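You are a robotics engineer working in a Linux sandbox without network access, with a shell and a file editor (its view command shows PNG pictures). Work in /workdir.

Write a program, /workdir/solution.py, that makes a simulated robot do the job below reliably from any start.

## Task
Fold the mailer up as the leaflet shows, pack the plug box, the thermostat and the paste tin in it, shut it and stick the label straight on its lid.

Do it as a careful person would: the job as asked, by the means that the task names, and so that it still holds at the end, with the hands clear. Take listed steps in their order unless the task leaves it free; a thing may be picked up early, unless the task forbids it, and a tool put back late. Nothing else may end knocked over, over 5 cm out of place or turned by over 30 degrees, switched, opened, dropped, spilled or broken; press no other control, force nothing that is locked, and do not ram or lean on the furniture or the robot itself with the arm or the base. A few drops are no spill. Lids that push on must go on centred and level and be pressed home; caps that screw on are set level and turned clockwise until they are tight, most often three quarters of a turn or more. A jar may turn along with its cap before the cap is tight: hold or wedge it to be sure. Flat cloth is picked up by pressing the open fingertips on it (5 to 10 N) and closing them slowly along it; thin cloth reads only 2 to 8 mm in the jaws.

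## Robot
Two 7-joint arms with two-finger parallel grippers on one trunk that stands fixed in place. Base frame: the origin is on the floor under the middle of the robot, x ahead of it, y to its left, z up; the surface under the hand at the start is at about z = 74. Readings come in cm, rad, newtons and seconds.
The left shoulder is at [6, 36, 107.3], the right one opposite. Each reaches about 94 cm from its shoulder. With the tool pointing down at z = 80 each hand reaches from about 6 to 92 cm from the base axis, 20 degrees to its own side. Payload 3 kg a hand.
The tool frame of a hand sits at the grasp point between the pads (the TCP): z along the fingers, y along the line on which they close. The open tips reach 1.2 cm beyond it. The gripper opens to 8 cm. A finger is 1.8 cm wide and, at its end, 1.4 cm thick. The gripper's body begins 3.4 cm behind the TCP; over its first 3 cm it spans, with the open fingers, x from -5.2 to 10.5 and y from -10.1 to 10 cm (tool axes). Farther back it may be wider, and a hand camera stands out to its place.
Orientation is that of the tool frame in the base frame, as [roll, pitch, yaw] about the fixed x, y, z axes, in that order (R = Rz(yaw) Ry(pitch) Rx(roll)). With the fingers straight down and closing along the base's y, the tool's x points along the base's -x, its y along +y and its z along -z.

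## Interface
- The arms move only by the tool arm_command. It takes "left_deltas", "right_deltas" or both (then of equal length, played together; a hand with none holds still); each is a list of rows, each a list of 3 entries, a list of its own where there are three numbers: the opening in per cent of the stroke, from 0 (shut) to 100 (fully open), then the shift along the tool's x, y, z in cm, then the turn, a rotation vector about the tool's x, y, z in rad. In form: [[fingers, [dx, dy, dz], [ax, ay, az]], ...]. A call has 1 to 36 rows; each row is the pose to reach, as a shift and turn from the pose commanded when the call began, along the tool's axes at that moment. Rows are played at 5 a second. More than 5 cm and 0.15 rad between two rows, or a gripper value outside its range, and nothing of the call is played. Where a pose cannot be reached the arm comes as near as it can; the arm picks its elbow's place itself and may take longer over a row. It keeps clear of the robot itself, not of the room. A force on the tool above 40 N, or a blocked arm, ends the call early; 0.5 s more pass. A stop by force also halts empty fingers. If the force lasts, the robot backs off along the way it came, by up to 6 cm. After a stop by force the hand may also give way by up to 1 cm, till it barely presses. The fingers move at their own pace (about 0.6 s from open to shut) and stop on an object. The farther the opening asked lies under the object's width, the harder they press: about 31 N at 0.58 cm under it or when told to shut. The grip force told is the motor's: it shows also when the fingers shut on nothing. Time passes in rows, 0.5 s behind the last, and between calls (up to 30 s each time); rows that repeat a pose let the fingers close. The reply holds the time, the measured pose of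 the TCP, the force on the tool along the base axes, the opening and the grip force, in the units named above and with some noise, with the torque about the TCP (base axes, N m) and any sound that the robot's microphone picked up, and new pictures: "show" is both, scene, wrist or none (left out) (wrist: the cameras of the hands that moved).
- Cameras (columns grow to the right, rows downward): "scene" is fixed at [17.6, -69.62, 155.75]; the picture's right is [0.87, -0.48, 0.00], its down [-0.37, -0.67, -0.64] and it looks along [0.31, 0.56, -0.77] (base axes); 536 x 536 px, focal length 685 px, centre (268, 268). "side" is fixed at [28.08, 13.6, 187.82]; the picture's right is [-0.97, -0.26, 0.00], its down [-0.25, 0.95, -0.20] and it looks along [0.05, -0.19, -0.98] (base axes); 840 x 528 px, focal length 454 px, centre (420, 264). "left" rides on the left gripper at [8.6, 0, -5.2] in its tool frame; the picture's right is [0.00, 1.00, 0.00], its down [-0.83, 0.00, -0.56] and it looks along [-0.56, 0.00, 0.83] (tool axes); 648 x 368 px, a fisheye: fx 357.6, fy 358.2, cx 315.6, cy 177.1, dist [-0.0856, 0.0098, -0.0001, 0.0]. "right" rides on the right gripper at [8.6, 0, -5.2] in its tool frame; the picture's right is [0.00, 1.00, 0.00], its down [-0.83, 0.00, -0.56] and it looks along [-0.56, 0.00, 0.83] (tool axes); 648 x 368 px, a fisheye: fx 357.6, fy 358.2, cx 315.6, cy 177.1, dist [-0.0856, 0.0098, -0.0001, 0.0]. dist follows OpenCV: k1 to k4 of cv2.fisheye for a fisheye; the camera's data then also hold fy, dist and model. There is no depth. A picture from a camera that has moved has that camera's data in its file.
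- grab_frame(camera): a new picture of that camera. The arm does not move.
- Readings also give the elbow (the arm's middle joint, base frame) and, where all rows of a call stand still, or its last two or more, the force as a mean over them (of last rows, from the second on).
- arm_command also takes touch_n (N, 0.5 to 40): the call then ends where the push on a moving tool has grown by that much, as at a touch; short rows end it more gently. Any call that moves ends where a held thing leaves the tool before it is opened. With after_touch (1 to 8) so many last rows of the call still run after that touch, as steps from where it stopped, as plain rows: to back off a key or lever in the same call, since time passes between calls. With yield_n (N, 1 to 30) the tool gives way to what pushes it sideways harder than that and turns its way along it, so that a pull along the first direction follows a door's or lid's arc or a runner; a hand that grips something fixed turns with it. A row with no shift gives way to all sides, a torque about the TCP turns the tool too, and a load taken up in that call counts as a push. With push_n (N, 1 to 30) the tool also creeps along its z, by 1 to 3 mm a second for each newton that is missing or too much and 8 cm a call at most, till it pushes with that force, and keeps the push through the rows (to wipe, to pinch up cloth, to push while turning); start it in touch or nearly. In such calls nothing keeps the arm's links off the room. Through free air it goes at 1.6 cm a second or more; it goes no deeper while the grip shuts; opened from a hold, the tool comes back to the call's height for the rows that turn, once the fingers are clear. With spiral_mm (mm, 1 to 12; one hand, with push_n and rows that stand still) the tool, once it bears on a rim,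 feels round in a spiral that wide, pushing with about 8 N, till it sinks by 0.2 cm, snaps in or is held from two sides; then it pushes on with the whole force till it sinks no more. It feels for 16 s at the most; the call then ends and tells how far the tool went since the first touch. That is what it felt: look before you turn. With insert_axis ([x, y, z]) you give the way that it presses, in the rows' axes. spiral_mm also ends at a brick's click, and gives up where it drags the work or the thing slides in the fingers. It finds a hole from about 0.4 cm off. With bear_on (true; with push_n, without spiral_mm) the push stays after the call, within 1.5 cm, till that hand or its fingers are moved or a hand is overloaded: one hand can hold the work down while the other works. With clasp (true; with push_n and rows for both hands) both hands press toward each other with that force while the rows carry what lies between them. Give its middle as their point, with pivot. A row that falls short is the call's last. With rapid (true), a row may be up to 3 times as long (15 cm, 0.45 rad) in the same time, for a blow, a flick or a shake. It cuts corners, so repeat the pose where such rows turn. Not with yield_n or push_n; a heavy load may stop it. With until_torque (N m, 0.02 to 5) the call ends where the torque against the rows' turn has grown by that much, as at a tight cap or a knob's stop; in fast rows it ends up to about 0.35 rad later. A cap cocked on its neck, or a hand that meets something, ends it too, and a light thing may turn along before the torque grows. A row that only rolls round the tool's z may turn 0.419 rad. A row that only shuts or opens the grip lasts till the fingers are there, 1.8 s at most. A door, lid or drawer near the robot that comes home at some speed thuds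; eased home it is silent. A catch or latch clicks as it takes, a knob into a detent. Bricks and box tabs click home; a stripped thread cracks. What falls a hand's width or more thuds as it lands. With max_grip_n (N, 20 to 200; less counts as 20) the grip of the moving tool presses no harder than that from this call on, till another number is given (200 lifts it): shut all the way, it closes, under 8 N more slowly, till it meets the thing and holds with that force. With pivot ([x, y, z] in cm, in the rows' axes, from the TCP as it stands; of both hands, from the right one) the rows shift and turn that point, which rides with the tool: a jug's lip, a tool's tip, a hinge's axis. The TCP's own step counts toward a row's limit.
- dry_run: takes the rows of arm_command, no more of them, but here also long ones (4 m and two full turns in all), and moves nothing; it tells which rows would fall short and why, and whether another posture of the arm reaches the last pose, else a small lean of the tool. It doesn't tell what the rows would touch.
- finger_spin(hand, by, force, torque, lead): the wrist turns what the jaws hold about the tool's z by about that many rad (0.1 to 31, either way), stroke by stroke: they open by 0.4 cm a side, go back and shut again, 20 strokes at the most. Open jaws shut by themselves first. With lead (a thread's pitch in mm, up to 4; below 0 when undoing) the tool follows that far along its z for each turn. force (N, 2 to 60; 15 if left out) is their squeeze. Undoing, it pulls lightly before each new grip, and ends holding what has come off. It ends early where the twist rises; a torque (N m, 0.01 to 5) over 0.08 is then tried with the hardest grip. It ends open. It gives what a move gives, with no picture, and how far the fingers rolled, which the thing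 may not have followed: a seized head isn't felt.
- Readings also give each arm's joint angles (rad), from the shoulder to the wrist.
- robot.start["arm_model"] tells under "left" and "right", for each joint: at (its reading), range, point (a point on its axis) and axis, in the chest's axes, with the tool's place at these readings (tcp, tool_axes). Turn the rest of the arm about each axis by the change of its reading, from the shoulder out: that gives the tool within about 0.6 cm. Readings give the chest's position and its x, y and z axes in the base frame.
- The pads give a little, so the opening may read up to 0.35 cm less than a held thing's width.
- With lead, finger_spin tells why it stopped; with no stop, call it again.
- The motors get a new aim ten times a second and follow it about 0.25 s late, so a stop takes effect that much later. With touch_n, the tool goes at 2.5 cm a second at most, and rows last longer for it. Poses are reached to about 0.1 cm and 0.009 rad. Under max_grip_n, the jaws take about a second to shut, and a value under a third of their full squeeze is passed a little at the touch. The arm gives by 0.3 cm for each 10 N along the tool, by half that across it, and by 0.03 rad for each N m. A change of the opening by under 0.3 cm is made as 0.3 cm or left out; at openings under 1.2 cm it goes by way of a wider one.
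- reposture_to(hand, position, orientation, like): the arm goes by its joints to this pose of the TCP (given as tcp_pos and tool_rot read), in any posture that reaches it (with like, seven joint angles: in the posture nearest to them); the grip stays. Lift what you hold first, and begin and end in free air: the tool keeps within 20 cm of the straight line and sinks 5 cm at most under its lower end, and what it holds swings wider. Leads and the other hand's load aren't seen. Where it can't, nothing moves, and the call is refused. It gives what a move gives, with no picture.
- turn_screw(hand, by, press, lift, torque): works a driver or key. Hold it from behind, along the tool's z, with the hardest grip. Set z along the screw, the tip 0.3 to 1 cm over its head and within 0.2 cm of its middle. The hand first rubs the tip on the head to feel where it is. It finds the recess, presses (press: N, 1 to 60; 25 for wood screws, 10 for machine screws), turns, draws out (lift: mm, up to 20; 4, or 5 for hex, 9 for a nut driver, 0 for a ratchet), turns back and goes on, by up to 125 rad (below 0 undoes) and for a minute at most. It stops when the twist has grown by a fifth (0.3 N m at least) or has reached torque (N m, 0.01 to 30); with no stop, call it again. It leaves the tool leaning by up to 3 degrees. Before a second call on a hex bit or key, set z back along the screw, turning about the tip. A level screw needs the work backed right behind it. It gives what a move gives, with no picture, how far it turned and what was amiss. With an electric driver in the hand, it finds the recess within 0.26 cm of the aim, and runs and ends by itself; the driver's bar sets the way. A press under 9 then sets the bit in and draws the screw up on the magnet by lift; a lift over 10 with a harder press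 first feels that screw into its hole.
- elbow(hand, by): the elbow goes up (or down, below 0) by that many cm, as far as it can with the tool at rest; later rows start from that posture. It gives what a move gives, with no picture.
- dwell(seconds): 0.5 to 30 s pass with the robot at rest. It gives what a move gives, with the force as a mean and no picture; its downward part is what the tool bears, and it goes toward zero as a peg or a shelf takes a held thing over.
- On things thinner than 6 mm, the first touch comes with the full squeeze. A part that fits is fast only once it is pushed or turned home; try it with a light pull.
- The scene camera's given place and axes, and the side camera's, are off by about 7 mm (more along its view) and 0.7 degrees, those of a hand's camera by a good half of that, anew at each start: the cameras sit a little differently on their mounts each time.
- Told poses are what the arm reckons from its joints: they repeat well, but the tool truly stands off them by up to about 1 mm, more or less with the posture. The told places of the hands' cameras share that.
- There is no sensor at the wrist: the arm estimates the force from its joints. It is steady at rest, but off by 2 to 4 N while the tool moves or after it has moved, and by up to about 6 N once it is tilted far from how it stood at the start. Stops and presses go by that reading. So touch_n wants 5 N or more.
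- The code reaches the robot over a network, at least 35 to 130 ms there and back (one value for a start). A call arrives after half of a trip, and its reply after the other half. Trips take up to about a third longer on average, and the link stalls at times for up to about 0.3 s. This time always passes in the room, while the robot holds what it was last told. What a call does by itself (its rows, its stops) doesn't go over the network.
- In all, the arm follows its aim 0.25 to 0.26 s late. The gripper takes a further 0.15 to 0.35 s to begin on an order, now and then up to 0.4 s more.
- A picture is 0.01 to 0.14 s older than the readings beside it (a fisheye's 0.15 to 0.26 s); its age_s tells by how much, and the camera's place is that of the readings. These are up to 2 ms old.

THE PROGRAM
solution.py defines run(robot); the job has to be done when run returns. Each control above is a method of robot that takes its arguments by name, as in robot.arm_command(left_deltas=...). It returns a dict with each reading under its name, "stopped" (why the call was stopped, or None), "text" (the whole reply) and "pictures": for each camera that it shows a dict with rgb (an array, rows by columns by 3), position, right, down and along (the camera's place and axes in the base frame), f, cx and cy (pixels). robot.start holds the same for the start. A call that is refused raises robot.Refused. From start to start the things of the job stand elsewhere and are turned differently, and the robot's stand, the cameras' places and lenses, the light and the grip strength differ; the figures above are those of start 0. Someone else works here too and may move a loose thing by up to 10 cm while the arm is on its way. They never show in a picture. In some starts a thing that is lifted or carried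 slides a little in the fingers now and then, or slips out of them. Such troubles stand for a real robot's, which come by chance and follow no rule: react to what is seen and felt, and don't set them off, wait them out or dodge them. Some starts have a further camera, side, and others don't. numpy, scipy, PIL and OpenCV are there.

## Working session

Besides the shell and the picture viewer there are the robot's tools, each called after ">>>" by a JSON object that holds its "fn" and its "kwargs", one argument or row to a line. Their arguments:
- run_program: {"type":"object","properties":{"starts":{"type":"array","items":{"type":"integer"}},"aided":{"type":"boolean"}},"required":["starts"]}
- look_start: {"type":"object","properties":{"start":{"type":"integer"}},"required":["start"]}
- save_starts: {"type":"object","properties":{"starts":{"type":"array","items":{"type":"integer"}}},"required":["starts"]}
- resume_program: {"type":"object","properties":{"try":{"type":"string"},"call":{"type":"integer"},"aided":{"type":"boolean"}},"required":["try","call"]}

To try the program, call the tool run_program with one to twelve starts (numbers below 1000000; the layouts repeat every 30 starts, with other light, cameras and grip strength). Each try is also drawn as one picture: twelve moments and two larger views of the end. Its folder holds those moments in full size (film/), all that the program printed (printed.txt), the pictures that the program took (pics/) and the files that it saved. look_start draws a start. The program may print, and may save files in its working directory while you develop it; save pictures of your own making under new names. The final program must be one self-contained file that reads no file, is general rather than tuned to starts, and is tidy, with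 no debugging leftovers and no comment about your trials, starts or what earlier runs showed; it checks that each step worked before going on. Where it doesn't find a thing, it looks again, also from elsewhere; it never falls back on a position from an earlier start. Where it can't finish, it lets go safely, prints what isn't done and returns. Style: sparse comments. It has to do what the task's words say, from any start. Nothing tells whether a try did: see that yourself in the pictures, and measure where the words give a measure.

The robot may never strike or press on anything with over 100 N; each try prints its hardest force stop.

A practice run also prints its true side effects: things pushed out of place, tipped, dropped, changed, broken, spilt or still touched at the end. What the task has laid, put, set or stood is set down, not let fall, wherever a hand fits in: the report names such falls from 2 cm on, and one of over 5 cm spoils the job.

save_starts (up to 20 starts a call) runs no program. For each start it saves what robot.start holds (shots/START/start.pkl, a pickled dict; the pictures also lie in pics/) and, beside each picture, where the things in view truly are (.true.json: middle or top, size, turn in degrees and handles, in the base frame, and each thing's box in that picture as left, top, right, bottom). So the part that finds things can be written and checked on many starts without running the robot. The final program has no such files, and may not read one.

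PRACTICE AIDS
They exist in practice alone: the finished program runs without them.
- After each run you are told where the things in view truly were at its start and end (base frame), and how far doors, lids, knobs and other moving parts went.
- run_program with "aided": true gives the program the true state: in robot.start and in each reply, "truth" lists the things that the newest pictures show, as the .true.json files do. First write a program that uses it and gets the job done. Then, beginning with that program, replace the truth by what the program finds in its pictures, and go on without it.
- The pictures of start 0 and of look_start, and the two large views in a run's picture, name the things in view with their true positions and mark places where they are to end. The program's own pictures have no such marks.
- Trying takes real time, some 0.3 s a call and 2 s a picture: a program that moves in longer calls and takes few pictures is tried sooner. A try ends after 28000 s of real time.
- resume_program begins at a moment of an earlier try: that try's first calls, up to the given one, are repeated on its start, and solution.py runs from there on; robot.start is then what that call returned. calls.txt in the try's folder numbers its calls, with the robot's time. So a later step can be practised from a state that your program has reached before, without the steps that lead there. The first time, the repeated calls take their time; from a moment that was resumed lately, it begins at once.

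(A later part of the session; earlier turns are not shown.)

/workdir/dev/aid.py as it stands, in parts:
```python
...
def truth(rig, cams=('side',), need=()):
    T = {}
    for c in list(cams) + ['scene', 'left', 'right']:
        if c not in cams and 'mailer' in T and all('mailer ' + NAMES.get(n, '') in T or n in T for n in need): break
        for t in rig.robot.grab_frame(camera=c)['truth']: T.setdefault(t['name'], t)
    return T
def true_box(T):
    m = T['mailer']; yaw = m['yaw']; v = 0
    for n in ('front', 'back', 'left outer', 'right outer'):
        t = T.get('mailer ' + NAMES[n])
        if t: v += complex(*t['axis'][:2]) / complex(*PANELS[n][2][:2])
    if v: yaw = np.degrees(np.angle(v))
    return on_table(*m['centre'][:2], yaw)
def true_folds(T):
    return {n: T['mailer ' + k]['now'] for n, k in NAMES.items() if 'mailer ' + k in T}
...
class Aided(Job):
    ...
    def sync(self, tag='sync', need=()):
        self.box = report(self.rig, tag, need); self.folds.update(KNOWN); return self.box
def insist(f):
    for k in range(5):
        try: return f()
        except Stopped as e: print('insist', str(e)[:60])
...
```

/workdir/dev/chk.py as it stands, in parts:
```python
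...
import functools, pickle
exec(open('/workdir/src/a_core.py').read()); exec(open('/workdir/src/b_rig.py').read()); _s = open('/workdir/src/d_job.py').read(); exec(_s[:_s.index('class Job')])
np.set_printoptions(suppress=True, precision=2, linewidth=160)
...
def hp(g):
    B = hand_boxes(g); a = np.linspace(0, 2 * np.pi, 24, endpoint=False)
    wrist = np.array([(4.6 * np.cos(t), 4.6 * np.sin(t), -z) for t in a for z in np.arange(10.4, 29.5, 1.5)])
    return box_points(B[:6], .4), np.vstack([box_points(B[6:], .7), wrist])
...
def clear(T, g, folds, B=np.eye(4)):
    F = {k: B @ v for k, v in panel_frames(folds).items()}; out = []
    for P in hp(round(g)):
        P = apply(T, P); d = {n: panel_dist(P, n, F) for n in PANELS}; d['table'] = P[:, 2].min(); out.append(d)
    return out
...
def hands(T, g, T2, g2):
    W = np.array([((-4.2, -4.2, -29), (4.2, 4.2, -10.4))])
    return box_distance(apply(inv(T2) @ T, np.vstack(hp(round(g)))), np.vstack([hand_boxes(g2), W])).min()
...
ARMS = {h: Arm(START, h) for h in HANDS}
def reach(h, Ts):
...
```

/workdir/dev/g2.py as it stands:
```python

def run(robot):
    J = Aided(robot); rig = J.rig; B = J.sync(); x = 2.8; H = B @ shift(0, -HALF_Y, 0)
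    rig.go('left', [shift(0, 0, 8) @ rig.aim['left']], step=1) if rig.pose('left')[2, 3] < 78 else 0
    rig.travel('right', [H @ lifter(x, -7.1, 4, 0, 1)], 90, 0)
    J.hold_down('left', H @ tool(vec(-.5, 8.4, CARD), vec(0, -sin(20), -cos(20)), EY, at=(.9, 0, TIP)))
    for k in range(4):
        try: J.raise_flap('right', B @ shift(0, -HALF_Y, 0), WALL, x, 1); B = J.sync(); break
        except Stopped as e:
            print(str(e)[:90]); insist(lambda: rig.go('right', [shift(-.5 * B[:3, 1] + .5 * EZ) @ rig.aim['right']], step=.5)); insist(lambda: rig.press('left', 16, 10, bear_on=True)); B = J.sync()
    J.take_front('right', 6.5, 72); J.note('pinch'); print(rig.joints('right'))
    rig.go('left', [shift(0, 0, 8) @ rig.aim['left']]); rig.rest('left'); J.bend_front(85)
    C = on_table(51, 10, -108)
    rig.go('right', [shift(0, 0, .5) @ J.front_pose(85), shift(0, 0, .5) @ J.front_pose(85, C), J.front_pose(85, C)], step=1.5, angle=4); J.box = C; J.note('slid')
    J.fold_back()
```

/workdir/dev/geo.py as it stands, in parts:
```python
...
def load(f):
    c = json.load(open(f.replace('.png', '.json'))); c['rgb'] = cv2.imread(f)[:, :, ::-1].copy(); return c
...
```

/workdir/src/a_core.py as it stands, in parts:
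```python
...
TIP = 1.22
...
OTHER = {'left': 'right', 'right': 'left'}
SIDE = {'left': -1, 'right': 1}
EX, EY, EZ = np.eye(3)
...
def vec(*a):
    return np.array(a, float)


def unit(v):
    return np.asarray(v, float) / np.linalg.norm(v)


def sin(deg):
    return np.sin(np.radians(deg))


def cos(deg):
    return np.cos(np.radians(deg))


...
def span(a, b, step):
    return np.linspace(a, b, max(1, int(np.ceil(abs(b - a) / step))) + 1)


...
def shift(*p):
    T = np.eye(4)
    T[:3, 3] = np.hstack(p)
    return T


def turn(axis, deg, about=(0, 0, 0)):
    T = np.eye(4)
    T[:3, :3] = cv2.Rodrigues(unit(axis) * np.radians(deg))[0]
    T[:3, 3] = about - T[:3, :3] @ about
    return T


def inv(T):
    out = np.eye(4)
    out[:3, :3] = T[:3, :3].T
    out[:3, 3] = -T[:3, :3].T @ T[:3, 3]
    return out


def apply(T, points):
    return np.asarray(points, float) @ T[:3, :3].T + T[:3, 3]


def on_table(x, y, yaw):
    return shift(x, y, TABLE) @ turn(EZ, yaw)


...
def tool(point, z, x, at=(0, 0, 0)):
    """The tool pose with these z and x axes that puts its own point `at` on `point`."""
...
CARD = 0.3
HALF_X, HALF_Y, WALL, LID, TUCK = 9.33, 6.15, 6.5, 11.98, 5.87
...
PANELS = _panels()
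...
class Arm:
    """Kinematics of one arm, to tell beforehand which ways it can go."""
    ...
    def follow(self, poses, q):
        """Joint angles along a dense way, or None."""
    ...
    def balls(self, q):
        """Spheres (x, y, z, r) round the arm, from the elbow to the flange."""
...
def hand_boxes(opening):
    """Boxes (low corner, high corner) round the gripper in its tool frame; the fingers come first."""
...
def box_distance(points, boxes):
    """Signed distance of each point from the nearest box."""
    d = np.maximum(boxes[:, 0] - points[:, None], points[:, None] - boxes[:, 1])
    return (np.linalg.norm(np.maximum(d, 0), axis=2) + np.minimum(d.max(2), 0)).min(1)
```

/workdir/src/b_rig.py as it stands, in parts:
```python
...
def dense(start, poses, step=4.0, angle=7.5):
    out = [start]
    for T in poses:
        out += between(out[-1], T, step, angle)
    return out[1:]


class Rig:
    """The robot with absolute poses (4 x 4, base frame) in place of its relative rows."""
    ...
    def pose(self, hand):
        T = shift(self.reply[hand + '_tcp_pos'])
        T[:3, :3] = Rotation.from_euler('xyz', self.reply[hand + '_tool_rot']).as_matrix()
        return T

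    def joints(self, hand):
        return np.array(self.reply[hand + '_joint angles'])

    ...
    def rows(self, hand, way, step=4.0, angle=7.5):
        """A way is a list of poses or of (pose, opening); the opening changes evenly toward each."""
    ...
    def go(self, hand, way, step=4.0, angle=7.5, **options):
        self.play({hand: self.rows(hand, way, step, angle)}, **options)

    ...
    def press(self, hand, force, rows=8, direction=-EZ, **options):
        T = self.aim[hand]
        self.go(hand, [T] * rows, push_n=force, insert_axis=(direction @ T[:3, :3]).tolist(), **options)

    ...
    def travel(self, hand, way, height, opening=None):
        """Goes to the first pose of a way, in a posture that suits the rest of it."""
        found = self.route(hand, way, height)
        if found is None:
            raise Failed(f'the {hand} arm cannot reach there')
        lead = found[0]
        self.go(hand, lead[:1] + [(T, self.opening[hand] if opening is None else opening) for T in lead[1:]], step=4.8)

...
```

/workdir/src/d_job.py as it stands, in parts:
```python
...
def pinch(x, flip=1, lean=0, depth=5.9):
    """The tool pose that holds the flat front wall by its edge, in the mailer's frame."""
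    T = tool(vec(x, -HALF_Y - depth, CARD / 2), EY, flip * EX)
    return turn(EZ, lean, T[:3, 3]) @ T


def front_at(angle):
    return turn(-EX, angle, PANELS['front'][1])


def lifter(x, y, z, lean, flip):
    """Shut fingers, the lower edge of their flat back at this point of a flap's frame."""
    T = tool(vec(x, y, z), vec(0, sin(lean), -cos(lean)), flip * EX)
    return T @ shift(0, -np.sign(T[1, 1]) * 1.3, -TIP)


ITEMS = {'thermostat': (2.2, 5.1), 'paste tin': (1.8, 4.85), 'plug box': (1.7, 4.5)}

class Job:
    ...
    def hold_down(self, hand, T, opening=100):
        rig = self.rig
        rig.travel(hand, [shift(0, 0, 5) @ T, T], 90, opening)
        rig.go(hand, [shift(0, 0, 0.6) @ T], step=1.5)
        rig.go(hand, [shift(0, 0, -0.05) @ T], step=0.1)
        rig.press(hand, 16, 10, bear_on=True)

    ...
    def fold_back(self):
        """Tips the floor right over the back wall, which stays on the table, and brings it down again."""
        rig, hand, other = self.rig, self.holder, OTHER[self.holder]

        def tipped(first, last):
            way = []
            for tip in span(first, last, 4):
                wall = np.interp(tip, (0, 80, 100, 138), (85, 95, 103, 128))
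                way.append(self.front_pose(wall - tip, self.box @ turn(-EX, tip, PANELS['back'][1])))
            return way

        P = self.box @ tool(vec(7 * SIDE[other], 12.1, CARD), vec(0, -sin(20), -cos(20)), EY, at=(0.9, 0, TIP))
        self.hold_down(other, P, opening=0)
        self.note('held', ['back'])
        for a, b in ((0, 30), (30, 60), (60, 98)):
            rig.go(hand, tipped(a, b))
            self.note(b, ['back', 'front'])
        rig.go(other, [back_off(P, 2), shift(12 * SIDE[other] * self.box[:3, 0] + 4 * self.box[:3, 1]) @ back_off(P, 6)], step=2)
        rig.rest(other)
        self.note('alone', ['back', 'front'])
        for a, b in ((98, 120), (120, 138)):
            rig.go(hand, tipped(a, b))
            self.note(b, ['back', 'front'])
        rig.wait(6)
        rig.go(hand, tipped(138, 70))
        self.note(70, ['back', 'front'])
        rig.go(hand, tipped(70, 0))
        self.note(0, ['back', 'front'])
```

>>> {"fn": "run_program", "kwargs": {
  "starts": [15],
  "aided": true
}}

```text
start 15: the program ran to its end; ended at 34 s after 185 calls; force stops 0; side effects: none; picture: runs/036_start15/film.png
truly, at the start (base frame, cm): mailer middle [54.0, -5.3, 74.1], turned -83.0 degrees; plug box middle [47.8, 32.7, 74.9], turned -22.0 degrees; mailer inside top [54.4, -5.3, 74.3], turned -83.0 degrees; thermostat middle [82.0, 23.6, 76.2], turned 160.0 degrees; paste tin middle [58.5, 25.8, 75.2], turned 167.0 degrees; label middle [64.7, -35.7, 81.5], turned -121.0 degrees; label feeder middle [66.9, -37.0, 77.7], turned -121.0 degrees; mailer left inner wall middle [51.6, 14.3, 74.1], turned to 0.0 degrees (shut 90.0, open 0.0); mailer right inner wall middle [56.4, -24.9, 74.1], turned to 0.0 degrees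 (shut 90.0, open 0.0); mailer right wall top middle [56.0, -21.4, 74.1], turned to 0.0 degrees (shut 90.0, open 0.0); mailer right outer wall middle [55.5, -17.8, 74.1], turned to 0.0 degrees (shut 90.0, open 0.0); mailer right back ear middle [64.6, -15.9, 74.1], turned to 0.0 degrees (shut 90.0, open 0.0); mailer left wall top middle [52.1, 10.8, 74.1], turned to 0.0 degrees (shut 90.0, open 0.0); mailer left outer wall middle [52.5, 7.2, 74.1], turned to 0.0 degrees (shut 90.0, open 0.0); mailer right front ear middle [46.2, -18.1, 74.1], turned to -0.0 degrees (shut 90.0, open 0.0); mailer right lid wing middle [73.9, -13.6, 74.1], turned to 0.0 degrees (shut 90.0, open 0.0)
truly, at the end (base frame, cm): mailer middle [54.0, -5.3, 74.1], turned -83.0 degrees; plug box middle [47.8, 32.7, 74.9], turned -22.0 degrees; mailer inside top [54.4, -5.3, 74.3], turned -83.0 degrees; thermostat middle [82.0, 23.6, 76.2], turned 160.0 degrees; paste tin middle [58.5, 25.8, 75.2], turned 167.0 degrees; label middle [64.7, -35.7, 81.5], turned -121.0 degrees; mailer left wall top middle [52.1, 10.8, 74.1], turned to 0.0 degrees (shut 90.0, open 0.0); mailer left outer wall middle [52.5, 7.2, 74.1], turned to 0.0 degrees (shut 90.0, open 0.0); mailer left inner wall middle [51.6, 14.3, 74.1], turned to 0.0 degrees (shut 90.0, open 0.0); mailer left back ear middle [61.8, 7.5, 74.1], turned to 0.0 degrees (shut 90.0, open 0.0); mailer left front ear middle [43.4, 5.2, 74.1], turned to -0.0 degrees (shut 90.0, open 0.0); mailer back wall middle [63.4, -4.2, 74.1], turned to -0.0 degrees (shut 90.0, open 0.0); mailer left lid wing middle [71.3, 7.5, 74.1], turned to 0.0 degrees (shut 90.0, open 0.0); mailer front wall middle [44.7, -6.4, 74.1], turned to 0.0 degrees (shut 90.0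, open 0.0); mailer lid middle [72.5, -3.1, 74.1], turned to -0.0 degrees (shut 90.0, open 0.0); mailer right back ear middle [64.6, -15.9, 74.1], turned to 0.0 degrees (shut 90.0, open 0.0)
truly, parts that move: mailer left inner wall turns from 90 (shut) to 0 (open) degrees: 0 at the start, 0 to 0 on the way, 0 at the end; mailer right inner wall turns from 90 (shut) to 0 (open) degrees: 0 at the start, 0 to 0 on the way, 0 at the end; mailer right wall top turns from 90 (shut) to 0 (open) degrees: 0 at the start, 0 to 0 on the way, 0 at the end; mailer right outer wall turns from 90 (shut) to 0 (open) degrees: 0 at the start, 0 to 0 on the way, 0 at the end; mailer right back ear turns from 90 (shut) to 0 (open) degrees: 0 at the start, 0 to 0 on the way, 0 at the end; mailer left wall top turns from 90 (shut) to 0 (open) degrees: 0 at the start, 0 to 0 on the way, 0 at the end; mailer left outer wall turns from 90 (shut) to 0 (open) degrees: 0 at the start, 0 to 0 on the way, 0 at the end; mailer right front ear turns from 90 (shut) to 0 (open) degrees: -0 at the start, -0 to -0 on the way, -0 at the end
122 [0.5, 0.8, 1.3, 0.9, 0.4, 1.1, 1.0, 1.0, 0.9, 0.7, 1.1, 0.9, 1.0, 1.0, 0.5, 1.0, 1.1, 1.2, 1.2, 1.0]
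```

```bash
cd /workdir; cat > dev/s2.py <<'E'
exec(open('/workdir/dev/chk.py').read())
D=pickle.load(open('/workdir/runs/036_start15/probe.pkl','rb')); rows=[]
for L,qL,R0,qR,Ts,row,short in D:
    T=Ts[row-1]; u=unit(Ts[1][:3,3]-Ts[2][:3,3]); T=shift(u*(short-.5))@T
    Q=ARMS['right'].follow(dense(R0,Ts[:row-1]+[T]),qR)
    if Q is None: continue
    A,B=ARMS['left'].balls(qL),ARMS['right'].balls(Q[-1]); d=np.linalg.norm(A[:,None,:3]-B[None,:,:3],axis=2)-A[:,None,3]-B[None,:,3]
    W=np.array([((-4.2, -4.2, -29), (4.2, 4.2, -10.4))]); P=np.vstack(hp(0)); dd=box_distance(apply(inv(L)@T,P),np.vstack([hand_boxes(0),W])); p=P[dd.argmin()]
    rows.append((dd.min(),d.min(),*np.unravel_index(d.argmin(),d.shape),*p,*apply(inv(L)@T,p)))
R=np.array(rows); R=R[np.argsort(R[:,0])]; np.set_printoptions(precision=1); print(len(R)); print(R[::3])
E
python dev/s2.py
```

```text
120
[[ -3.1  -1.5  11.   11.    2.4   8.8 -10.4   0.8  -1.1 -13.5]
 [ -2.7  -2.4  14.    7.   -0.7   2.   -5.    0.3  -4.1  -7.7]
 [ -2.7   3.9   7.    7.   -1.1  -0.3  -0.9  -0.1   4.5  -7.7]
 [ -2.7   2.   12.   11.    0.   -0.3  -0.6   0.2  -6.4  -7.7]
 [ -2.7  -3.9   7.    7.    0.3  10.2  -9.1  -0.2  -6.4  -7.7]
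 [ -2.6   0.1   7.    2.    2.   -9.5  -4.5  -0.5   1.1  -7.7]
 [ -2.6  -3.1   7.    7.   -3.1  -4.1  -5.7  -0.1  -2.8  -7.6]
 [ -2.6  -4.9   7.    7.    3.1   4.8  -8.4  -0.5  -5.6  -7.6]
 [ -2.6   0.2   7.    7.   -3.1  -5.4  -8.4  -0.    5.9  -7.6]
 [ -2.5  -2.1   7.    7.   -3.1   8.8  -5.   -0.4  -4.7  -7.5]
 [ -2.5  -1.4  14.    7.    0.   -8.2  -3.4  -0.1   7.7  -7.9]
 [ -2.4   1.6   7.    7.   -3.1  -4.1 -10.4   0.5   7.8  -7.7]
 [ -2.2   1.8   7.    7.   -1.1   2.   -0.6  -0.6  -8.   -7.7]
 [ -2.2   0.2   8.    7.   -2.  -10.2  -3.9  -2.    1.8 -12.6]
 [ -2.   -3.3  13.    7.    3.1  10.2  -9.1  -1.1  -2.1  -8.1]
 [ -1.9  -2.3   7.    7.   -4.6  -1.5  -5.3  -1.2   5.2  -8.3]
 [ -1.7  -5.7   7.    7.   -5.2  -0.3  -7.8  -1.4  -0.3  -6.8]
 [ -1.5  -4.9   7.    7.   -5.2   1.5  -5.3  -1.6  -0.1  -8. ]
 [ -1.4   1.4  14.    7.    3.1   7.5 -10.4  -2.6   2.8 -17.4]
 [ -1.4   0.3   7.   13.   -3.1 -10.2  -5.7  -3.5   0.1  -7.4]
 [ -1.2  -0.5   8.   14.   -3.1  -8.8  -9.7  -1.9  -8.7  -8.7]
 [ -1.2  -0.3   7.   14.   -3.3  -3.3 -10.4  -1.7   9.   -8.8]
 [ -1.1   6.3  11.   11.   -0.2   1.4   1.2  -2.   -3.8  -6.1]
 [ -0.9  -0.3   7.   13.   -3.1  -7.5  -6.3   0.5   9.3  -9.4]
 [ -0.7   0.3   7.   12.   -5.2   1.5  -5.3   2.4  -9.4  -7. ]
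 [ -0.6   0.2   7.   11.   -1.3   8.8  -3.4  -2.5  -9.5  -9.5]
 [  0.1  -2.    7.    7.   -4.6   0.  -28.4  -4.1   4.3 -26.4]
 [  0.6  -2.3   7.    7.   -5.2   1.5  -5.3  -3.7  -8.   -5.1]
 [  0.8  -0.2   7.   14.   -3.1 -10.2  -9.1   3.9  -7.9  -5.3]
 [  1.   -1.1   8.   14.    3.1 -10.2  -7.   -4.    9.5  -4.5]
 [  2.1  -1.5   9.   14.   -2.  -10.2  -3.4  -0.6 -12.3  -8.4]
 [  2.5  -0.3   8.   14.   -3.1  -8.2  -7.7  -5.6  -9.7 -10.2]
 [  2.7   0.1   7.   12.   -3.1   6.1  -7.7  -4.8 -12.2 -10.2]
 [  2.9  -0.    7.   14.   -3.1   5.4 -10.4  -5.2 -12.1  -7.4]
 [  3.2   4.9   7.   11.   -0.9   1.1   1.2  -6.3 -10.7  -6.2]
 [  3.4   2.3   9.   13.    1.3 -10.2  -3.4  -3.8 -12.4 -12.8]
 [  3.7   7.9   8.   11.    0.9  -1.4   1.2  14.2   0.6  -6.9]
 [  4.1   0.1   8.   13.   -3.1 -10.2  -5.   -8.    4.4  -8.6]
 [  4.9  -1.4   8.   13.   -5.2   1.5  -5.3  -9.9   2.3 -10.1]
 [  6.9  -2.1   8.   13.   -5.2   1.5  -5.3 -11.4   4.5  -7.9]]
```

```bash
cd /workdir
cat >> dev/chk.py <<'E'
def gap(qa, qb):
    A, B = ARMS['left'].balls(qa), ARMS['right'].balls(qb)
    return (np.linalg.norm(A[:, None, :3] - B[None, :, :3], axis=2) - A[:, None, 3] - B[None, :, 3]).min()
def presser(x, y, az, lean):
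    d = vec(cos(az), sin(az), 0); return tool(vec(x, y, CARD), -d * sin(lean) - EZ * cos(lean), d, at=(.9, 0, TIP))
E
cat > dev/s1.py <<'E'
exec(open('/workdir/dev/chk.py').read())
H=shift(0,-HALF_Y,0); B=on_table(54,-5.3,-83)
W=[(H@lifter(2.8,-7,0,0,1),0,0),(H@lifter(2.8,-4.5,4,16,1),0,45),(H@lifter(2.8,-2,5,18,1),0,70),(front_at(72)@pinch(6.5,1),30,72)]
Q=[reach('right',[B@T])[0] for T,_,_ in W]
for az,x,y in ((90,-.5,2.2),(90,-2,3.5),(120,-1.5,2.5),(120,-2.5,3),(150,-2.5,3.5),(150,-3.5,3.5),(180,-3.5,3.5)):
    P=presser(x,y,az,20); q=reach('left',[B@P])
    print(az,x,y,None if q is None else np.round([gap(q[0],r) for r in Q],1),np.round([hands(T,g,P,100) for T,g,_ in W],1),np.round(clear(P,100,{'front':72})[1]['front'],1))
C=on_table(51,10,-108); tip=lambda p: turn(-EX,p,PANELS['back'][1])
W=[(tip(p)@front_at(w-p)@pinch(6.5,1),p,w) for p,w in ((0,85),(40,90),(60,92),(80,95),(98,102))]; Q=reach('right',[C@T for T,_,_ in W]); Q=[reach('right',[C@T])[0] for T,_,_ in W]
for az,x,y in ((90,-7,12.1),(90,-12,11.5),(120,-12,11.5),(150,-12,11.5),(120,-8,12.1)):
    P=presser(x,y,az,20); q=reach('left',[C@P])
    print(az,x,y,None if q is None else np.round([gap(q[0],r) for r in Q],1),np.round([hands(T,0,P,0) for T,_,_ in W],1),[round(min(v for k,v in clear(P,0,{'front':w-p,'back':p},tip(p))[1].items() if k!='table'),1) for _,p,w in W[-2:]])
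E
python dev/s1.py
```

```text
90 -0.5 2.2 [3.1 6.  4.  4.1] [3.  2.8 1.1 1.2] 7.0
90 -2 3.5 [4.6 7.5 5.6 5.8] [4.3 4.2 2.6 2.7] 8.3
120 -1.5 2.5 [3.7 6.2 4.4 5.3] [3.1 3.4 2.  3.2] 4.0
120 -2.5 3 [4.6 7.  5.3 6.2] [3.9 4.3 2.8 4.2] 4.8
150 -2.5 3.5 [3.8 5.9 4.3 5.8] [4.1 4.4 2.9 4.8] 1.8
150 -3.5 3.5 [4.4 6.4 4.8 6.5] [4.8 4.8 3.6 5.6] 1.8
180 -3.5 3.5 [2.9 4.3 3.1 5.8] [1.6 2.9 2.6 4.5] 0.6
90 -7 12.1 [6.7 3.1 1.4 1.3 1.5] [7.9 7.3 7.1 6.2 5.1] [np.float64(1.6), np.float64(1.1)]
90 -12 11.5 [9.2 6.3 5.1 5.1 5.3] [ 9.5  9.2  9.6 10.3  8.5] [np.float64(1.6), np.float64(0.5)]
120 -12 11.5 [9.5 6.6 5.1 4.6 5.7] [14.1 13.4 12.3 11.3 10.6] [np.float64(-0.0), np.float64(-0.1)]
150 -12 11.5 [10.4  7.5  6.3  6.1  7.3] [14.5 15.3 15.3 14.8 13.4] [np.float64(-0.1), np.float64(-0.1)]
120 -8 12.1 [7.2 4.  2.2 1.5 2.6] [11.3 11.3 10.   8.9  8. ] [np.float64(0.6), np.float64(-0.1)]
```

```bash
cd /workdir; cat >> dev/aid.py <<'E'
import pickle, atexit
LOG = []; _play = Rig.play
def _logged(self, rows, **o):
    q0 = {h: self.joints(h) for h in rows}; T0 = dict(self.aim); _play(self, rows, **o)
    for h in rows: LOG.append((h, T0[h], q0[h], [T for T, g in rows[h]], self.joints(h), self.joints(OTHER[h])))
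    pickle.dump(LOG, open('log.pkl', 'wb'))
Rig.play = _logged
E
python - <<'E'
s=open('/workdir/src/d_job.py').read()
s=s.replace('''ITEMS = {''','''def presser(x, y, azimuth):
    """Fingertips on the flat card, the hand leaning over toward its camera."""
    d = vec(cos(azimuth), sin(azimuth), 0)
    return tool(vec(x, y, CARD), -d * sin(20) - EZ * cos(20), d, at=(0.9, 0, TIP))


ITEMS = {''')
s=s.replace("self.box @ tool(vec(7 * SIDE[other], 12.1, CARD), vec(0, -sin(20), -cos(20)), EY, at=(0.9, 0, TIP))","self.box @ presser(12 * SIDE[other], 11.7, 90)")
open('/workdir/src/d_job.py','w').write(s)
s=open('/workdir/dev/g2.py').read()
s=s.replace("H @ tool(vec(-.5, 8.4, CARD), vec(0, -sin(20), -cos(20)), EY, at=(.9, 0, TIP))","B @ presser(-2, 3, 120)")
open('/workdir/dev/g2.py','w').write(s)
E
./mk g2 15
```

```text
mock ok 44 calls 102 s
```

>>> {"fn": "resume_program", "kwargs": {
  "try": "030_start15",
  "call": 26,
  "aided": true
}}

```text
start 15: the program crashed; ended at 109 s after 26 calls; force stops 1, the hardest at 40 N; side effects: order box is still touched; picture: runs/037_start15/film.png
truly, at the start (base frame, cm): mailer middle [54.0, -5.3, 74.1], turned -83.0 degrees; plug box middle [47.8, 32.7, 74.9], turned -22.0 degrees; mailer inside top [54.4, -5.3, 74.3], turned -83.0 degrees; thermostat middle [82.0, 23.6, 76.2], turned 160.0 degrees; paste tin middle [58.5, 25.8, 75.2], turned 167.0 degrees; label middle [64.7, -35.7, 81.5], turned -121.0 degrees; label feeder middle [66.9, -37.0, 77.7], turned -121.0 degrees; mailer left inner wall middle [51.6, 14.3, 74.1], turned to 0.0 degrees (shut 90.0, open 0.0); mailer right inner wall middle [56.4, -24.9, 74.1], turned to 0.0 degrees (shut 90.0, open 0.0); mailer right wall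 top middle [56.0, -21.4, 74.1], turned to 0.0 degrees (shut 90.0, open 0.0); mailer right outer wall middle [55.5, -17.8, 74.1], turned to 0.0 degrees (shut 90.0, open 0.0); mailer right back ear middle [64.6, -15.9, 74.1], turned to 0.0 degrees (shut 90.0, open 0.0); mailer left wall top middle [52.1, 10.8, 74.1], turned to 0.0 degrees (shut 90.0, open 0.0); mailer left outer wall middle [52.5, 7.2, 74.1], turned to 0.0 degrees (shut 90.0, open 0.0); mailer right front ear middle [46.2, -18.1, 74.1], turned to -0.0 degrees (shut 90.0, open 0.0); mailer right lid wing middle [73.9, -13.6, 74.1], turned to 0.0 degrees (shut 90.0, open 0.0)
truly, at the end (base frame, cm): mailer middle [54.5, -5.2, 74.1], turned -82.0 degrees; plug box middle [46.0, 54.0, 74.9], turned 0.0 degrees; mailer inside top [54.9, -5.2, 74.3], turned -82.0 degrees; thermostat middle [66.0, 54.0, 76.2], turned 160.0 degrees; paste tin middle [57.0, 54.0, 75.2], turned 167.0 degrees; label middle [64.7, -35.7, 81.5], turned -121.0 degrees; mailer back wall middle [63.9, -4.0, 74.1], turned to 0.0 degrees (shut 90.0, open 0.0); mailer left outer wall middle [52.8, 7.2, 74.1], turned to 0.0 degrees (shut 90.0, open 0.0); mailer front wall middle [45.3, -6.5, 74.2], turned to 1.1 degrees (shut 90.0, open 0.0); mailer left back ear middle [62.1, 7.7, 74.2], turned to 0.0 degrees (shut 90.0, open 0.0); mailer right outer wall middle [56.2, -17.7, 74.1], turned to 0.0 degrees (shut 90.0, open 0.0); mailer right front ear middle [47.0, -18.1, 74.2], turned to 0.0 degrees (shut 90.0, open 0.0); mailer left wall top middle [52.3, 10.8, 74.1], turned to -0.0 degrees (shut 90.0, open 0.0); mailer right back ear middle [65.3, -15.6, 74.1], turned to 0.0 degrees (shut 90.0, open 0.0); mailer left front ear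 middle [43.8, 5.1, 74.2], turned to 0.0 degrees (shut 90.0, open 0.0); mailer lid middle [73.0, -2.7, 74.1], turned to -0.0 degrees (shut 90.0, open 0.0)
truly, parts that move: mailer left inner wall turns from 90 (shut) to 0 (open) degrees: 0 at the start, 0 to 0 on the way, 0 at the end; mailer right inner wall turns from 90 (shut) to 0 (open) degrees: 0 at the start, 0 to 0 on the way, 0 at the end; mailer right wall top turns from 90 (shut) to 0 (open) degrees: 0 at the start, 0 to 0 on the way, 0 at the end; mailer right outer wall turns from 90 (shut) to 0 (open) degrees: 0 at the start, 0 to 0 on the way, 0 at the end; mailer right back ear turns from 90 (shut) to 0 (open) degrees: 0 at the start, 0 to 0 on the way, 0 at the end; mailer left wall top turns from 90 (shut) to 0 (open) degrees: 0 at the start, 0 to 0 on the way, -0 at the end; mailer left outer wall turns from 90 (shut) to 0 (open) degrees: 0 at the start, 0 to 0 on the way, 0 at the end; mailer right front ear turns from 90 (shut) to 0 (open) degrees: -0 at the start, -0 to -0 on the way, 0 at the end
sync: box [54.  -5.3] -83.1 z-0.05 t0 | | r [  3.94 -13.35  17.15] F[-1 -2  1] w0.00
first: box [54.3 -5.3] -82.5 z-0.05 t0 |front=0 | l [-1.67  2.63  1.71] F[ 1 -1 16] w7.97 | r [  2.61 -11.86   4.16] F[-1 -4  0] w0.00
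rest: box [54.3 -5.3] -82.5 z-0.05 t0 |front=0 | l [-1.67  2.63  1.71] F[ 1 -1 16] w7.97 | r [  2.57 -14.07   1.43] F[-2  0  2] w0.00
second: box [54.5 -5.4] -82.0 z-0.05 t0 |front=1 | l [-1.78  2.51  1.7 ] F[ 2  2 17] w7.94 | r [ 2.52 -8.59  5.83] F[-2 -1  1] w0.00
70: box [54.5 -5.4] -82.0 z-0.05 t0 |front=1 | l [-1.78  2.51  1.7 ] F[ 2  2 17] w7.94 | r [  2.54 -10.31   5.75] F[ 0 -1  1] w0.00
free: box [54.5 -5.4] -82.0 z-0.05 t0 |front=1 | l [-1.78  2.51  1.71] F[ 2  1 16] w7.94 | r [  2.39 -15.32   8.8 ] F[-1 -1  0] w0.00
sync: box [54.5 -5.4] -82.0 z-0.05 t0 | | l [-1.78  2.51  1.71] F[ 2  1 16] w7.94 | r [  2.39 -15.32   8.8 ] F[-1 -1  0] w0.00
Traceback (most recent call last):
  File "solution.py", line 589, in run
    J.take_front('right', 6.5, 72); J.note('pinch'); print(rig.joints('right'))
    ~~~~~~~~~~~~^^^^^^^^^^^^^^^^^^
  File "solution.py", line 479, in take_front
    rig.travel(hand, [back_off(over, 4), over, P], 90, 60)
    ~~~~~~~~~~^^^^^^^^^^^^^^^^^^^^^^^^^^^^^^^^^^^^^^^^^^^^
  File "solution.py", line 367, in travel
    self.go(hand, lead[:1] + [(T, self.opening[hand] if opening is None else opening) for T in lead[1:]], step=4.8)
    ~~~~~~~^^^^^^^^^^^^^^^^^^^^^^^^^^^^^^^^^^^^^^^^^^^^^^^^^^^^^^^^^^^^^^^^^^^^^^^^^^^^^^^^^^^^^^^^^^^^^^^^^^^^^^^^
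  File "solution.py", line 331, in go
    self.play({hand: self.rows(hand, way, step, angle)}, **options)
    ~~~~~~~~~^^^^^^^^^^^^^^^^^^^^^^^^^^^^^^^^^^^^^^^^^^^^^^^^^^^^^^
  File "solution.py", line 575, in _logged
    q0 = {h: self.joints(h) for h in rows}; T0 = dict(self.aim); _play(self, rows, **o)
                                                                 ~~~~~^^^^^^^^^^^^^^^^^
  File "solution.py", line 318, in play
    raise Stopped(self.reply['stopped'] or short)
<run_path>.Stopped: stopped in row 13 (left hand): the force on the tool passed its limit at 40 N (the readings are from after the stop); the commanded pose is now the measured one
```

```bash
cd /workdir; cat > dev/f3.py <<'E'

def run(robot):
    J = Aided(robot); rig = J.rig; B = J.sync(); L = 6.5; x = 2.8; H = B @ shift(0, -HALF_Y, 0)
    def ang():
        T = truth(rig, ('right',), ['front']); return true_folds(T)['front']
    P = lambda y, z, lean=0: H @ lifter(x, y, z, lean, 1)
    rig.travel('right', [P(-7.1, 4)], 90, 0); J.hold_down('left', B @ presser(-2, 3, 120))
    loc = lambda: apply(inv(H) @ rig.pose('right') @ inv(lifter(0, 0, 0, 0, 1)), (0, 0, 0))[1:]
    for h, k, F, st in [(-.1, 0, 8, 3), (-.1, -1, 8, 3), (-.1, -2, 8, 3), (-.1, 0, 5, 3), (-.1, -1, 5, 3), (-.1, 0, 8, 1)] * 2:
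        H = true_box(truth(rig)) @ shift(0, -HALF_Y, 0); s = 'go'; ahead = H[:3, 1]
        try:
            rig.go('right', [P(-L - .5, 1), P(-L - .5, .4)], step=.5); rig.go('right', [P(-L - .5, .15)], step=.1); s = 'find'
            try: rig.go('right', [P(-L + .6, .15)], step=.05, touch_n=5)
            except Stopped as e: s = 'down'
            y, z = loc(); y0 = y; z0 = z
            rig.go('right', [P(y - .2, .15)], step=.1); rig.go('right', [P(y - .2, h)], step=.04); s = 'press'
            rig.press('right', F, 6, ahead); y, z = loc(); s = 'lift'
            rig.go('right', [P(y + L * (1 - cos(a)), z + L * sin(a), k * a) for a in span(0, 11, st)[1:]], push_n=F, insert_axis=(ahead @ rig.aim['right'][:3, :3]).tolist())
            a1 = ang(); l1 = loc(); rig.press('right', F, 12, ahead)
            print(h, k, F, st, 'found %.2f %.2f at %.2f %.2f' % (y0, z0, y, z), l1, a1, loc(), ang())
            rig.go('right', [P(-L - .8, 1.5)], step=.5)
        except Stopped as e:
            print(h, k, F, st, s, str(e)[:30], ang())
            insist(lambda: rig.go('right', [shift(-.5 * H[:3, 1] + .5 * EZ) @ rig.aim['right']], step=.5))
        insist(lambda: rig.press('left', 16, 4, bear_on=True))
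E
./mk f3
```

```text
(no output)
```

>>> {"fn": "resume_program", "kwargs": {
  "try": "030_start15",
  "call": 26,
  "aided": true
}}

```text
start 15: the program ran to its end; ended at 262 s after 149 calls; force stops 5, the hardest at 40 N; side effects: order box is still touched; picture: runs/038_start15/film.png
truly, at the start (base frame, cm): mailer middle [54.0, -5.3, 74.1], turned -83.0 degrees; plug box middle [47.8, 32.7, 74.9], turned -22.0 degrees; mailer inside top [54.4, -5.3, 74.3], turned -83.0 degrees; thermostat middle [82.0, 23.6, 76.2], turned 160.0 degrees; paste tin middle [58.5, 25.8, 75.2], turned 167.0 degrees; label middle [64.7, -35.7, 81.5], turned -121.0 degrees; label feeder middle [66.9, -37.0, 77.7], turned -121.0 degrees; mailer left inner wall middle [51.6, 14.3, 74.1], turned to 0.0 degrees (shut 90.0, open 0.0); mailer right inner wall middle [56.4, -24.9, 74.1], turned to 0.0 degrees (shut 90.0, open 0.0); mailer right wall top middle [56.0, -21.4, 74.1], turned to 0.0 degrees (shut 90.0, open 0.0); mailer right outer wall middle [55.5, -17.8, 74.1], turned to 0.0 degrees (shut 90.0, open 0.0); mailer right back ear middle [64.6, -15.9, 74.1], turned to 0.0 degrees (shut 90.0, open 0.0); mailer left wall top middle [52.1, 10.8, 74.1], turned to 0.0 degrees (shut 90.0, open 0.0); mailer left outer wall middle [52.5, 7.2, 74.1], turned to 0.0 degrees (shut 90.0, open 0.0); mailer right front ear middle [46.2, -18.1, 74.1], turned to -0.0 degrees (shut 90.0, open 0.0); mailer right lid wing middle [73.9, -13.6, 74.1], turned to 0.0 degrees (shut 90.0, open 0.0)
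truly, at the end (base frame, cm): mailer middle [56.5, -5.5, 74.1], turned -80.0 degrees; plug box middle [46.0, 54.0, 74.9], turned 0.0 degrees; mailer inside top [56.9, -5.4, 74.3], turned -80.0 degrees; thermostat middle [66.0, 54.0, 76.2], turned 160.0 degrees; paste tin middle [57.0, 54.0, 75.2], turned 167.0 degrees; label middle [64.7, -35.7, 81.5], turned -121.0 degrees; mailer front wall middle [47.2, -7.0, 74.1], turned to 0.0 degrees (shut 90.0, open 0.0); mailer back wall middle [65.8, -3.9, 74.1], turned to 0.0 degrees (shut 90.0, open 0.0); mailer right front ear middle [49.3, -18.6, 74.2], turned to 0.0 degrees (shut 90.0, open 0.0); mailer left outer wall middle [54.3, 7.0, 74.2], turned to 0.0 degrees (shut 90.0, open 0.0); mailer left back ear middle [63.6, 7.7, 74.2], turned to 0.0 degrees (shut 90.0, open 0.0); mailer right outer wall middle [58.6, -17.9, 74.2], turned to 0.0 degrees (shut 90.0, open 0.0); mailer left wall top middle [53.7, 10.5, 74.2], turned to -0.0 degrees (shut 90.0, open 0.0); mailer left front ear middle [45.4, 4.5, 74.2], turned to 0.0 degrees (shut 90.0, open 0.0); mailer right back ear middle [67.6, -15.5, 74.2], turned to 0.0 degrees (shut 90.0, open 0.0); mailer lid middle [74.8, -2.3, 74.2], turned to -0.0 degrees (shut 90.0, open 0.0)
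truly, parts that move: mailer left inner wall turns from 90 (shut) to 0 (open) degrees: 0 at the start, 0 to 0 on the way, 0 at the end; mailer right inner wall turns from 90 (shut) to 0 (open) degrees: 0 at the start, 0 to 0 on the way, 0 at the end; mailer right wall top turns from 90 (shut) to 0 (open) degrees: 0 at the start, 0 to 0 on the way, 0 at the end; mailer right outer wall turns from 90 (shut) to 0 (open) degrees: 0 at the start, 0 to 0.1 on the way, 0 at the end; mailer right back ear turns from 90 (shut) to 0 (open) degrees: 0 at the start, 0 to 0 on the way, 0 at the end; mailer left wall top turns from 90 (shut) to 0 (open) degrees: 0 at the start, 0 to 0 on the way, -0 at the end; mailer left outer wall turns from 90 (shut) to 0 (open) degrees: 0 at the start, 0 to 0.1 on the way, 0 at the end; mailer right front ear turns from 90 (shut) to 0 (open) degrees: -0 at the start, -0 to -0 on the way, 0 at the end
sync: box [54.  -5.3] -83.1 z-0.05 t0 | | r [  3.94 -13.35  17.15] F[-1 -2  1] w0.00
-0.1 0 8 3 press stopped in row 3 (right hand): -0.0
-0.1 -1 8 3 found -6.53 0.15 at -6.46 -0.02 [-6.35  0.92] 7.9 [-6.21  0.94] 8.0
-0.1 -2 8 3 lift right hand out of reach, appro 0.0
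-0.1 0 5 3 press stopped in row 3 (right hand): 0.0
-0.1 -1 5 3 found -6.52 0.18 at -6.73 -0.00 [-6.45  1.09] 0.1 [-6.22  1.09] 0.1
-0.1 0 8 1 lift stopped in row 4 (left hand):  4.4
-0.1 0 8 3 press stopped in row 3 (right hand): 0.0
-0.1 -1 8 3 found -6.47 0.14 at -6.38 0.02 [-6.26  1.02] 8.7 [-6.11  0.98] 8.3
-0.1 -2 8 3 press stopped in row 3 (right hand): 0.1
-0.1 0 5 3 found -6.45 0.21 at -6.42 0.01 [-6.35  0.94] 8.1 [-6.22  0.94] 8.1
-0.1 -1 5 3 found -6.38 0.32 at -6.39 0.22 [-6.15  1.06] 0.0 [-5.54  1.04] 0.0
-0.1 0 8 1 found -6.66 0.22 at -6.56 0.00 [-6.4  0.9] 8.1 [-6.36  0.89] 7.9
```

```bash
cd /workdir; python - <<'E'
s=open('/workdir/dev/f3.py').read()
a=s.index("    for h, k, F, st in"); b=s.index("        H = true_box")
s=s[:a]+"    insist(lambda: rig.press('left', 25, 8, bear_on=True))\n    for h, k, F, st in [(-.1, 0, 6, 3), (-.1, -.5, 6, 3), (-.1, 0, 8, 3), (-.15, 0, 6, 2)] * 4:\n"+s[b:]
a=s.index("            rig.go('right', [P(y - .2, .15)]"); b=s.index("            rig.go('right', [P(y + L * (1")
s=s[:a]+"""            rig.go('right', [P(y, h)], step=.04, push_n=F, insert_axis=(ahead @ rig.aim['right'][:3, :3]).tolist()); y, z = loc(); s = 'lift'
"""+s[b:]
s=s.replace("rig.press('left', 16, 4,","rig.press('left', 25, 5,")
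open('/workdir/dev/f3.py','w').write(s)
E
./mk f3
```

```text
(no output)
```

>>> {"fn": "resume_program", "kwargs": {
  "try": "030_start15",
  "call": 26,
  "aided": true
}}

```text
start 15: the program ran to its end; ended at 323 s after 184 calls; force stops 0; side effects: order box is still touched; picture: runs/039_start15/film.png
truly, at the start (base frame, cm): mailer middle [54.0, -5.3, 74.1], turned -83.0 degrees; plug box middle [47.8, 32.7, 74.9], turned -22.0 degrees; mailer inside top [54.4, -5.3, 74.3], turned -83.0 degrees; thermostat middle [82.0, 23.6, 76.2], turned 160.0 degrees; paste tin middle [58.5, 25.8, 75.2], turned 167.0 degrees; label middle [64.7, -35.7, 81.5], turned -121.0 degrees; label feeder middle [66.9, -37.0, 77.7], turned -121.0 degrees; mailer left inner wall middle [51.6, 14.3, 74.1], turned to 0.0 degrees (shut 90.0, open 0.0); mailer right inner wall middle [56.4, -24.9, 74.1], turned to 0.0 degrees (shut 90.0, open 0.0); mailer right wall top middle [56.0, -21.4, 74.1], turned to 0.0 degrees (shut 90.0, open 0.0); mailer right outer wall middle [55.5, -17.8, 74.1], turned to 0.0 degrees (shut 90.0, open 0.0); mailer right back ear middle [64.6, -15.9, 74.1], turned to 0.0 degrees (shut 90.0, open 0.0); mailer left wall top middle [52.1, 10.8, 74.1], turned to 0.0 degrees (shut 90.0, open 0.0); mailer left outer wall middle [52.5, 7.2, 74.1], turned to 0.0 degrees (shut 90.0, open 0.0); mailer right front ear middle [46.2, -18.1, 74.1], turned to -0.0 degrees (shut 90.0, open 0.0); mailer right lid wing middle [73.9, -13.6, 74.1], turned to 0.0 degrees (shut 90.0, open 0.0)
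truly, at the end (base frame, cm): mailer middle [54.5, -5.5, 74.1], turned -82.0 degrees; plug box middle [46.0, 54.0, 74.9], turned 0.0 degrees; mailer inside top [54.9, -5.4, 74.3], turned -82.0 degrees; thermostat middle [66.0, 54.0, 76.2], turned 160.0 degrees; paste tin middle [57.0, 54.0, 75.2], turned 167.0 degrees; label middle [64.7, -35.7, 81.5], turned -121.0 degrees; mailer front wall middle [45.2, -6.8, 74.1], turned to 0.0 degrees (shut 90.0, open 0.0); mailer back wall middle [63.9, -4.2, 74.1], turned to 0.0 degrees (shut 90.0, open 0.0); mailer right front ear middle [46.9, -18.4, 74.2], turned to 0.0 degrees (shut 90.0, open 0.0); mailer left outer wall middle [52.8, 7.0, 74.2], turned to 0.1 degrees (shut 90.0, open 0.0); mailer left back ear middle [62.1, 7.4, 74.2], turned to 0.1 degrees (shut 90.0, open 0.0); mailer right outer wall middle [56.2, -18.0, 74.2], turned to 0.0 degrees (shut 90.0, open 0.0); mailer left wall top middle [52.3, 10.5, 74.2], turned to -0.0 degrees (shut 90.0, open 0.0); mailer right back ear middle [65.3, -15.9, 74.2], turned to 0.0 degrees (shut 90.0, open 0.0); mailer left front ear middle [43.7, 4.9, 74.2], turned to 0.0 degrees (shut 90.0, open 0.0); mailer lid middle [73.0, -3.0, 74.2], turned to -0.0 degrees (shut 90.0, open 0.0)
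truly, parts that move: mailer left inner wall turns from 90 (shut) to 0 (open) degrees: 0 at the start, 0 to 0 on the way, 0 at the end; mailer right inner wall turns from 90 (shut) to 0 (open) degrees: 0 at the start, 0 to 0 on the way, 0 at the end; mailer right wall top turns from 90 (shut) to 0 (open) degrees: 0 at the start, 0 to 0 on the way, 0 at the end; mailer right outer wall turns from 90 (shut) to 0 (open) degrees: 0 at the start, 0 to 0 on the way, 0 at the end; mailer right back ear turns from 90 (shut) to 0 (open) degrees: 0 at the start, 0 to 0 on the way, 0 at the end; mailer left wall top turns from 90 (shut) to 0 (open) degrees: 0 at the start, 0 to 0 on the way, -0 at the end; mailer left outer wall turns from 90 (shut) to 0 (open) degrees: 0 at the start, 0 to 0.2 on the way, 0.1 at the end; mailer right front ear turns from 90 (shut) to 0 (open) degrees: -0 at the start, -0 to -0 on the way, 0 at the end
sync: box [54.  -5.3] -83.1 z-0.05 t0 | | r [  3.94 -13.35  17.15] F[-1 -2  1] w0.00
-0.1 0 6 3 found -6.46 0.17 at -6.41 0.01 [-6.31  1.  ] 6.8 [-5.58  1.17] 0.0
-0.1 -0.5 6 3 found -6.55 0.10 at -6.50 0.07 [-6.27  1.18] 0.1 [-4.52  1.11] 0.1
-0.1 0 8 3 found -6.52 0.25 at -6.52 0.01 [-6.41  0.92] 8.2 [-6.35  0.93] 8.2
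-0.15 0 6 2 found -6.55 0.29 at -6.34 0.25 [-6.    1.13] 0.0 [-5.23  1.12] 0.0
-0.1 0 6 3 found -6.54 0.23 at -6.54 -0.00 [-6.47  0.94] 8.3 [-6.45  0.92] 8.1
-0.1 -0.5 6 3 found -6.53 0.30 at -6.53 -0.00 [-6.44  1.02] 7.7 [-6.43  1.03] 7.8
-0.1 0 8 3 found -6.52 0.26 at -6.51 0.05 [-6.4   1.02] 8.8 [-6.38  0.99] 8.5
-0.15 0 6 2 found -6.00 0.29 at -5.80 0.25 [-5.19  1.1 ] 0.0 [-4.24  1.13] 0.0
-0.1 0 6 3 found -6.52 0.11 at -6.46 0.02 [-6.37  1.01] 8.9 [-6.34  1.01] 8.8
-0.1 -0.5 6 3 found -6.56 0.28 at -6.57 -0.00 [-6.35  1.13] 0.3 [-5.29  1.18] 0.3
-0.1 0 8 3 found -6.55 0.09 at -6.50 0.04 [-6.43  1.03] 8.8 [-6.41  1.03] 8.8
-0.15 0 6 2 found -6.52 0.33 at -6.43 0.23 [-6.06  1.02] 0.0 [-4.77  1.  ] 0.0
-0.1 0 6 3 found -6.54 0.24 at -6.53 0.02 [-6.45  0.97] 8.7 [-6.43  0.98] 8.7
-0.1 -0.5 6 3 found -6.30 0.29 at -6.26 0.24 [-6.02  1.1 ] 0.0 [-5.07  1.16] 0.0
-0.1 0 8 3 found -6.52 0.15 at -6.48 0.01 [-6.38  0.93] 8.2 [-6.39  0.99] 8.8
-0.15 0 6 2 found -6.53 0.29 at -6.51 -0.00 [-6.39  0.95] 8.4 [-6.37  0.96] 8.4
```

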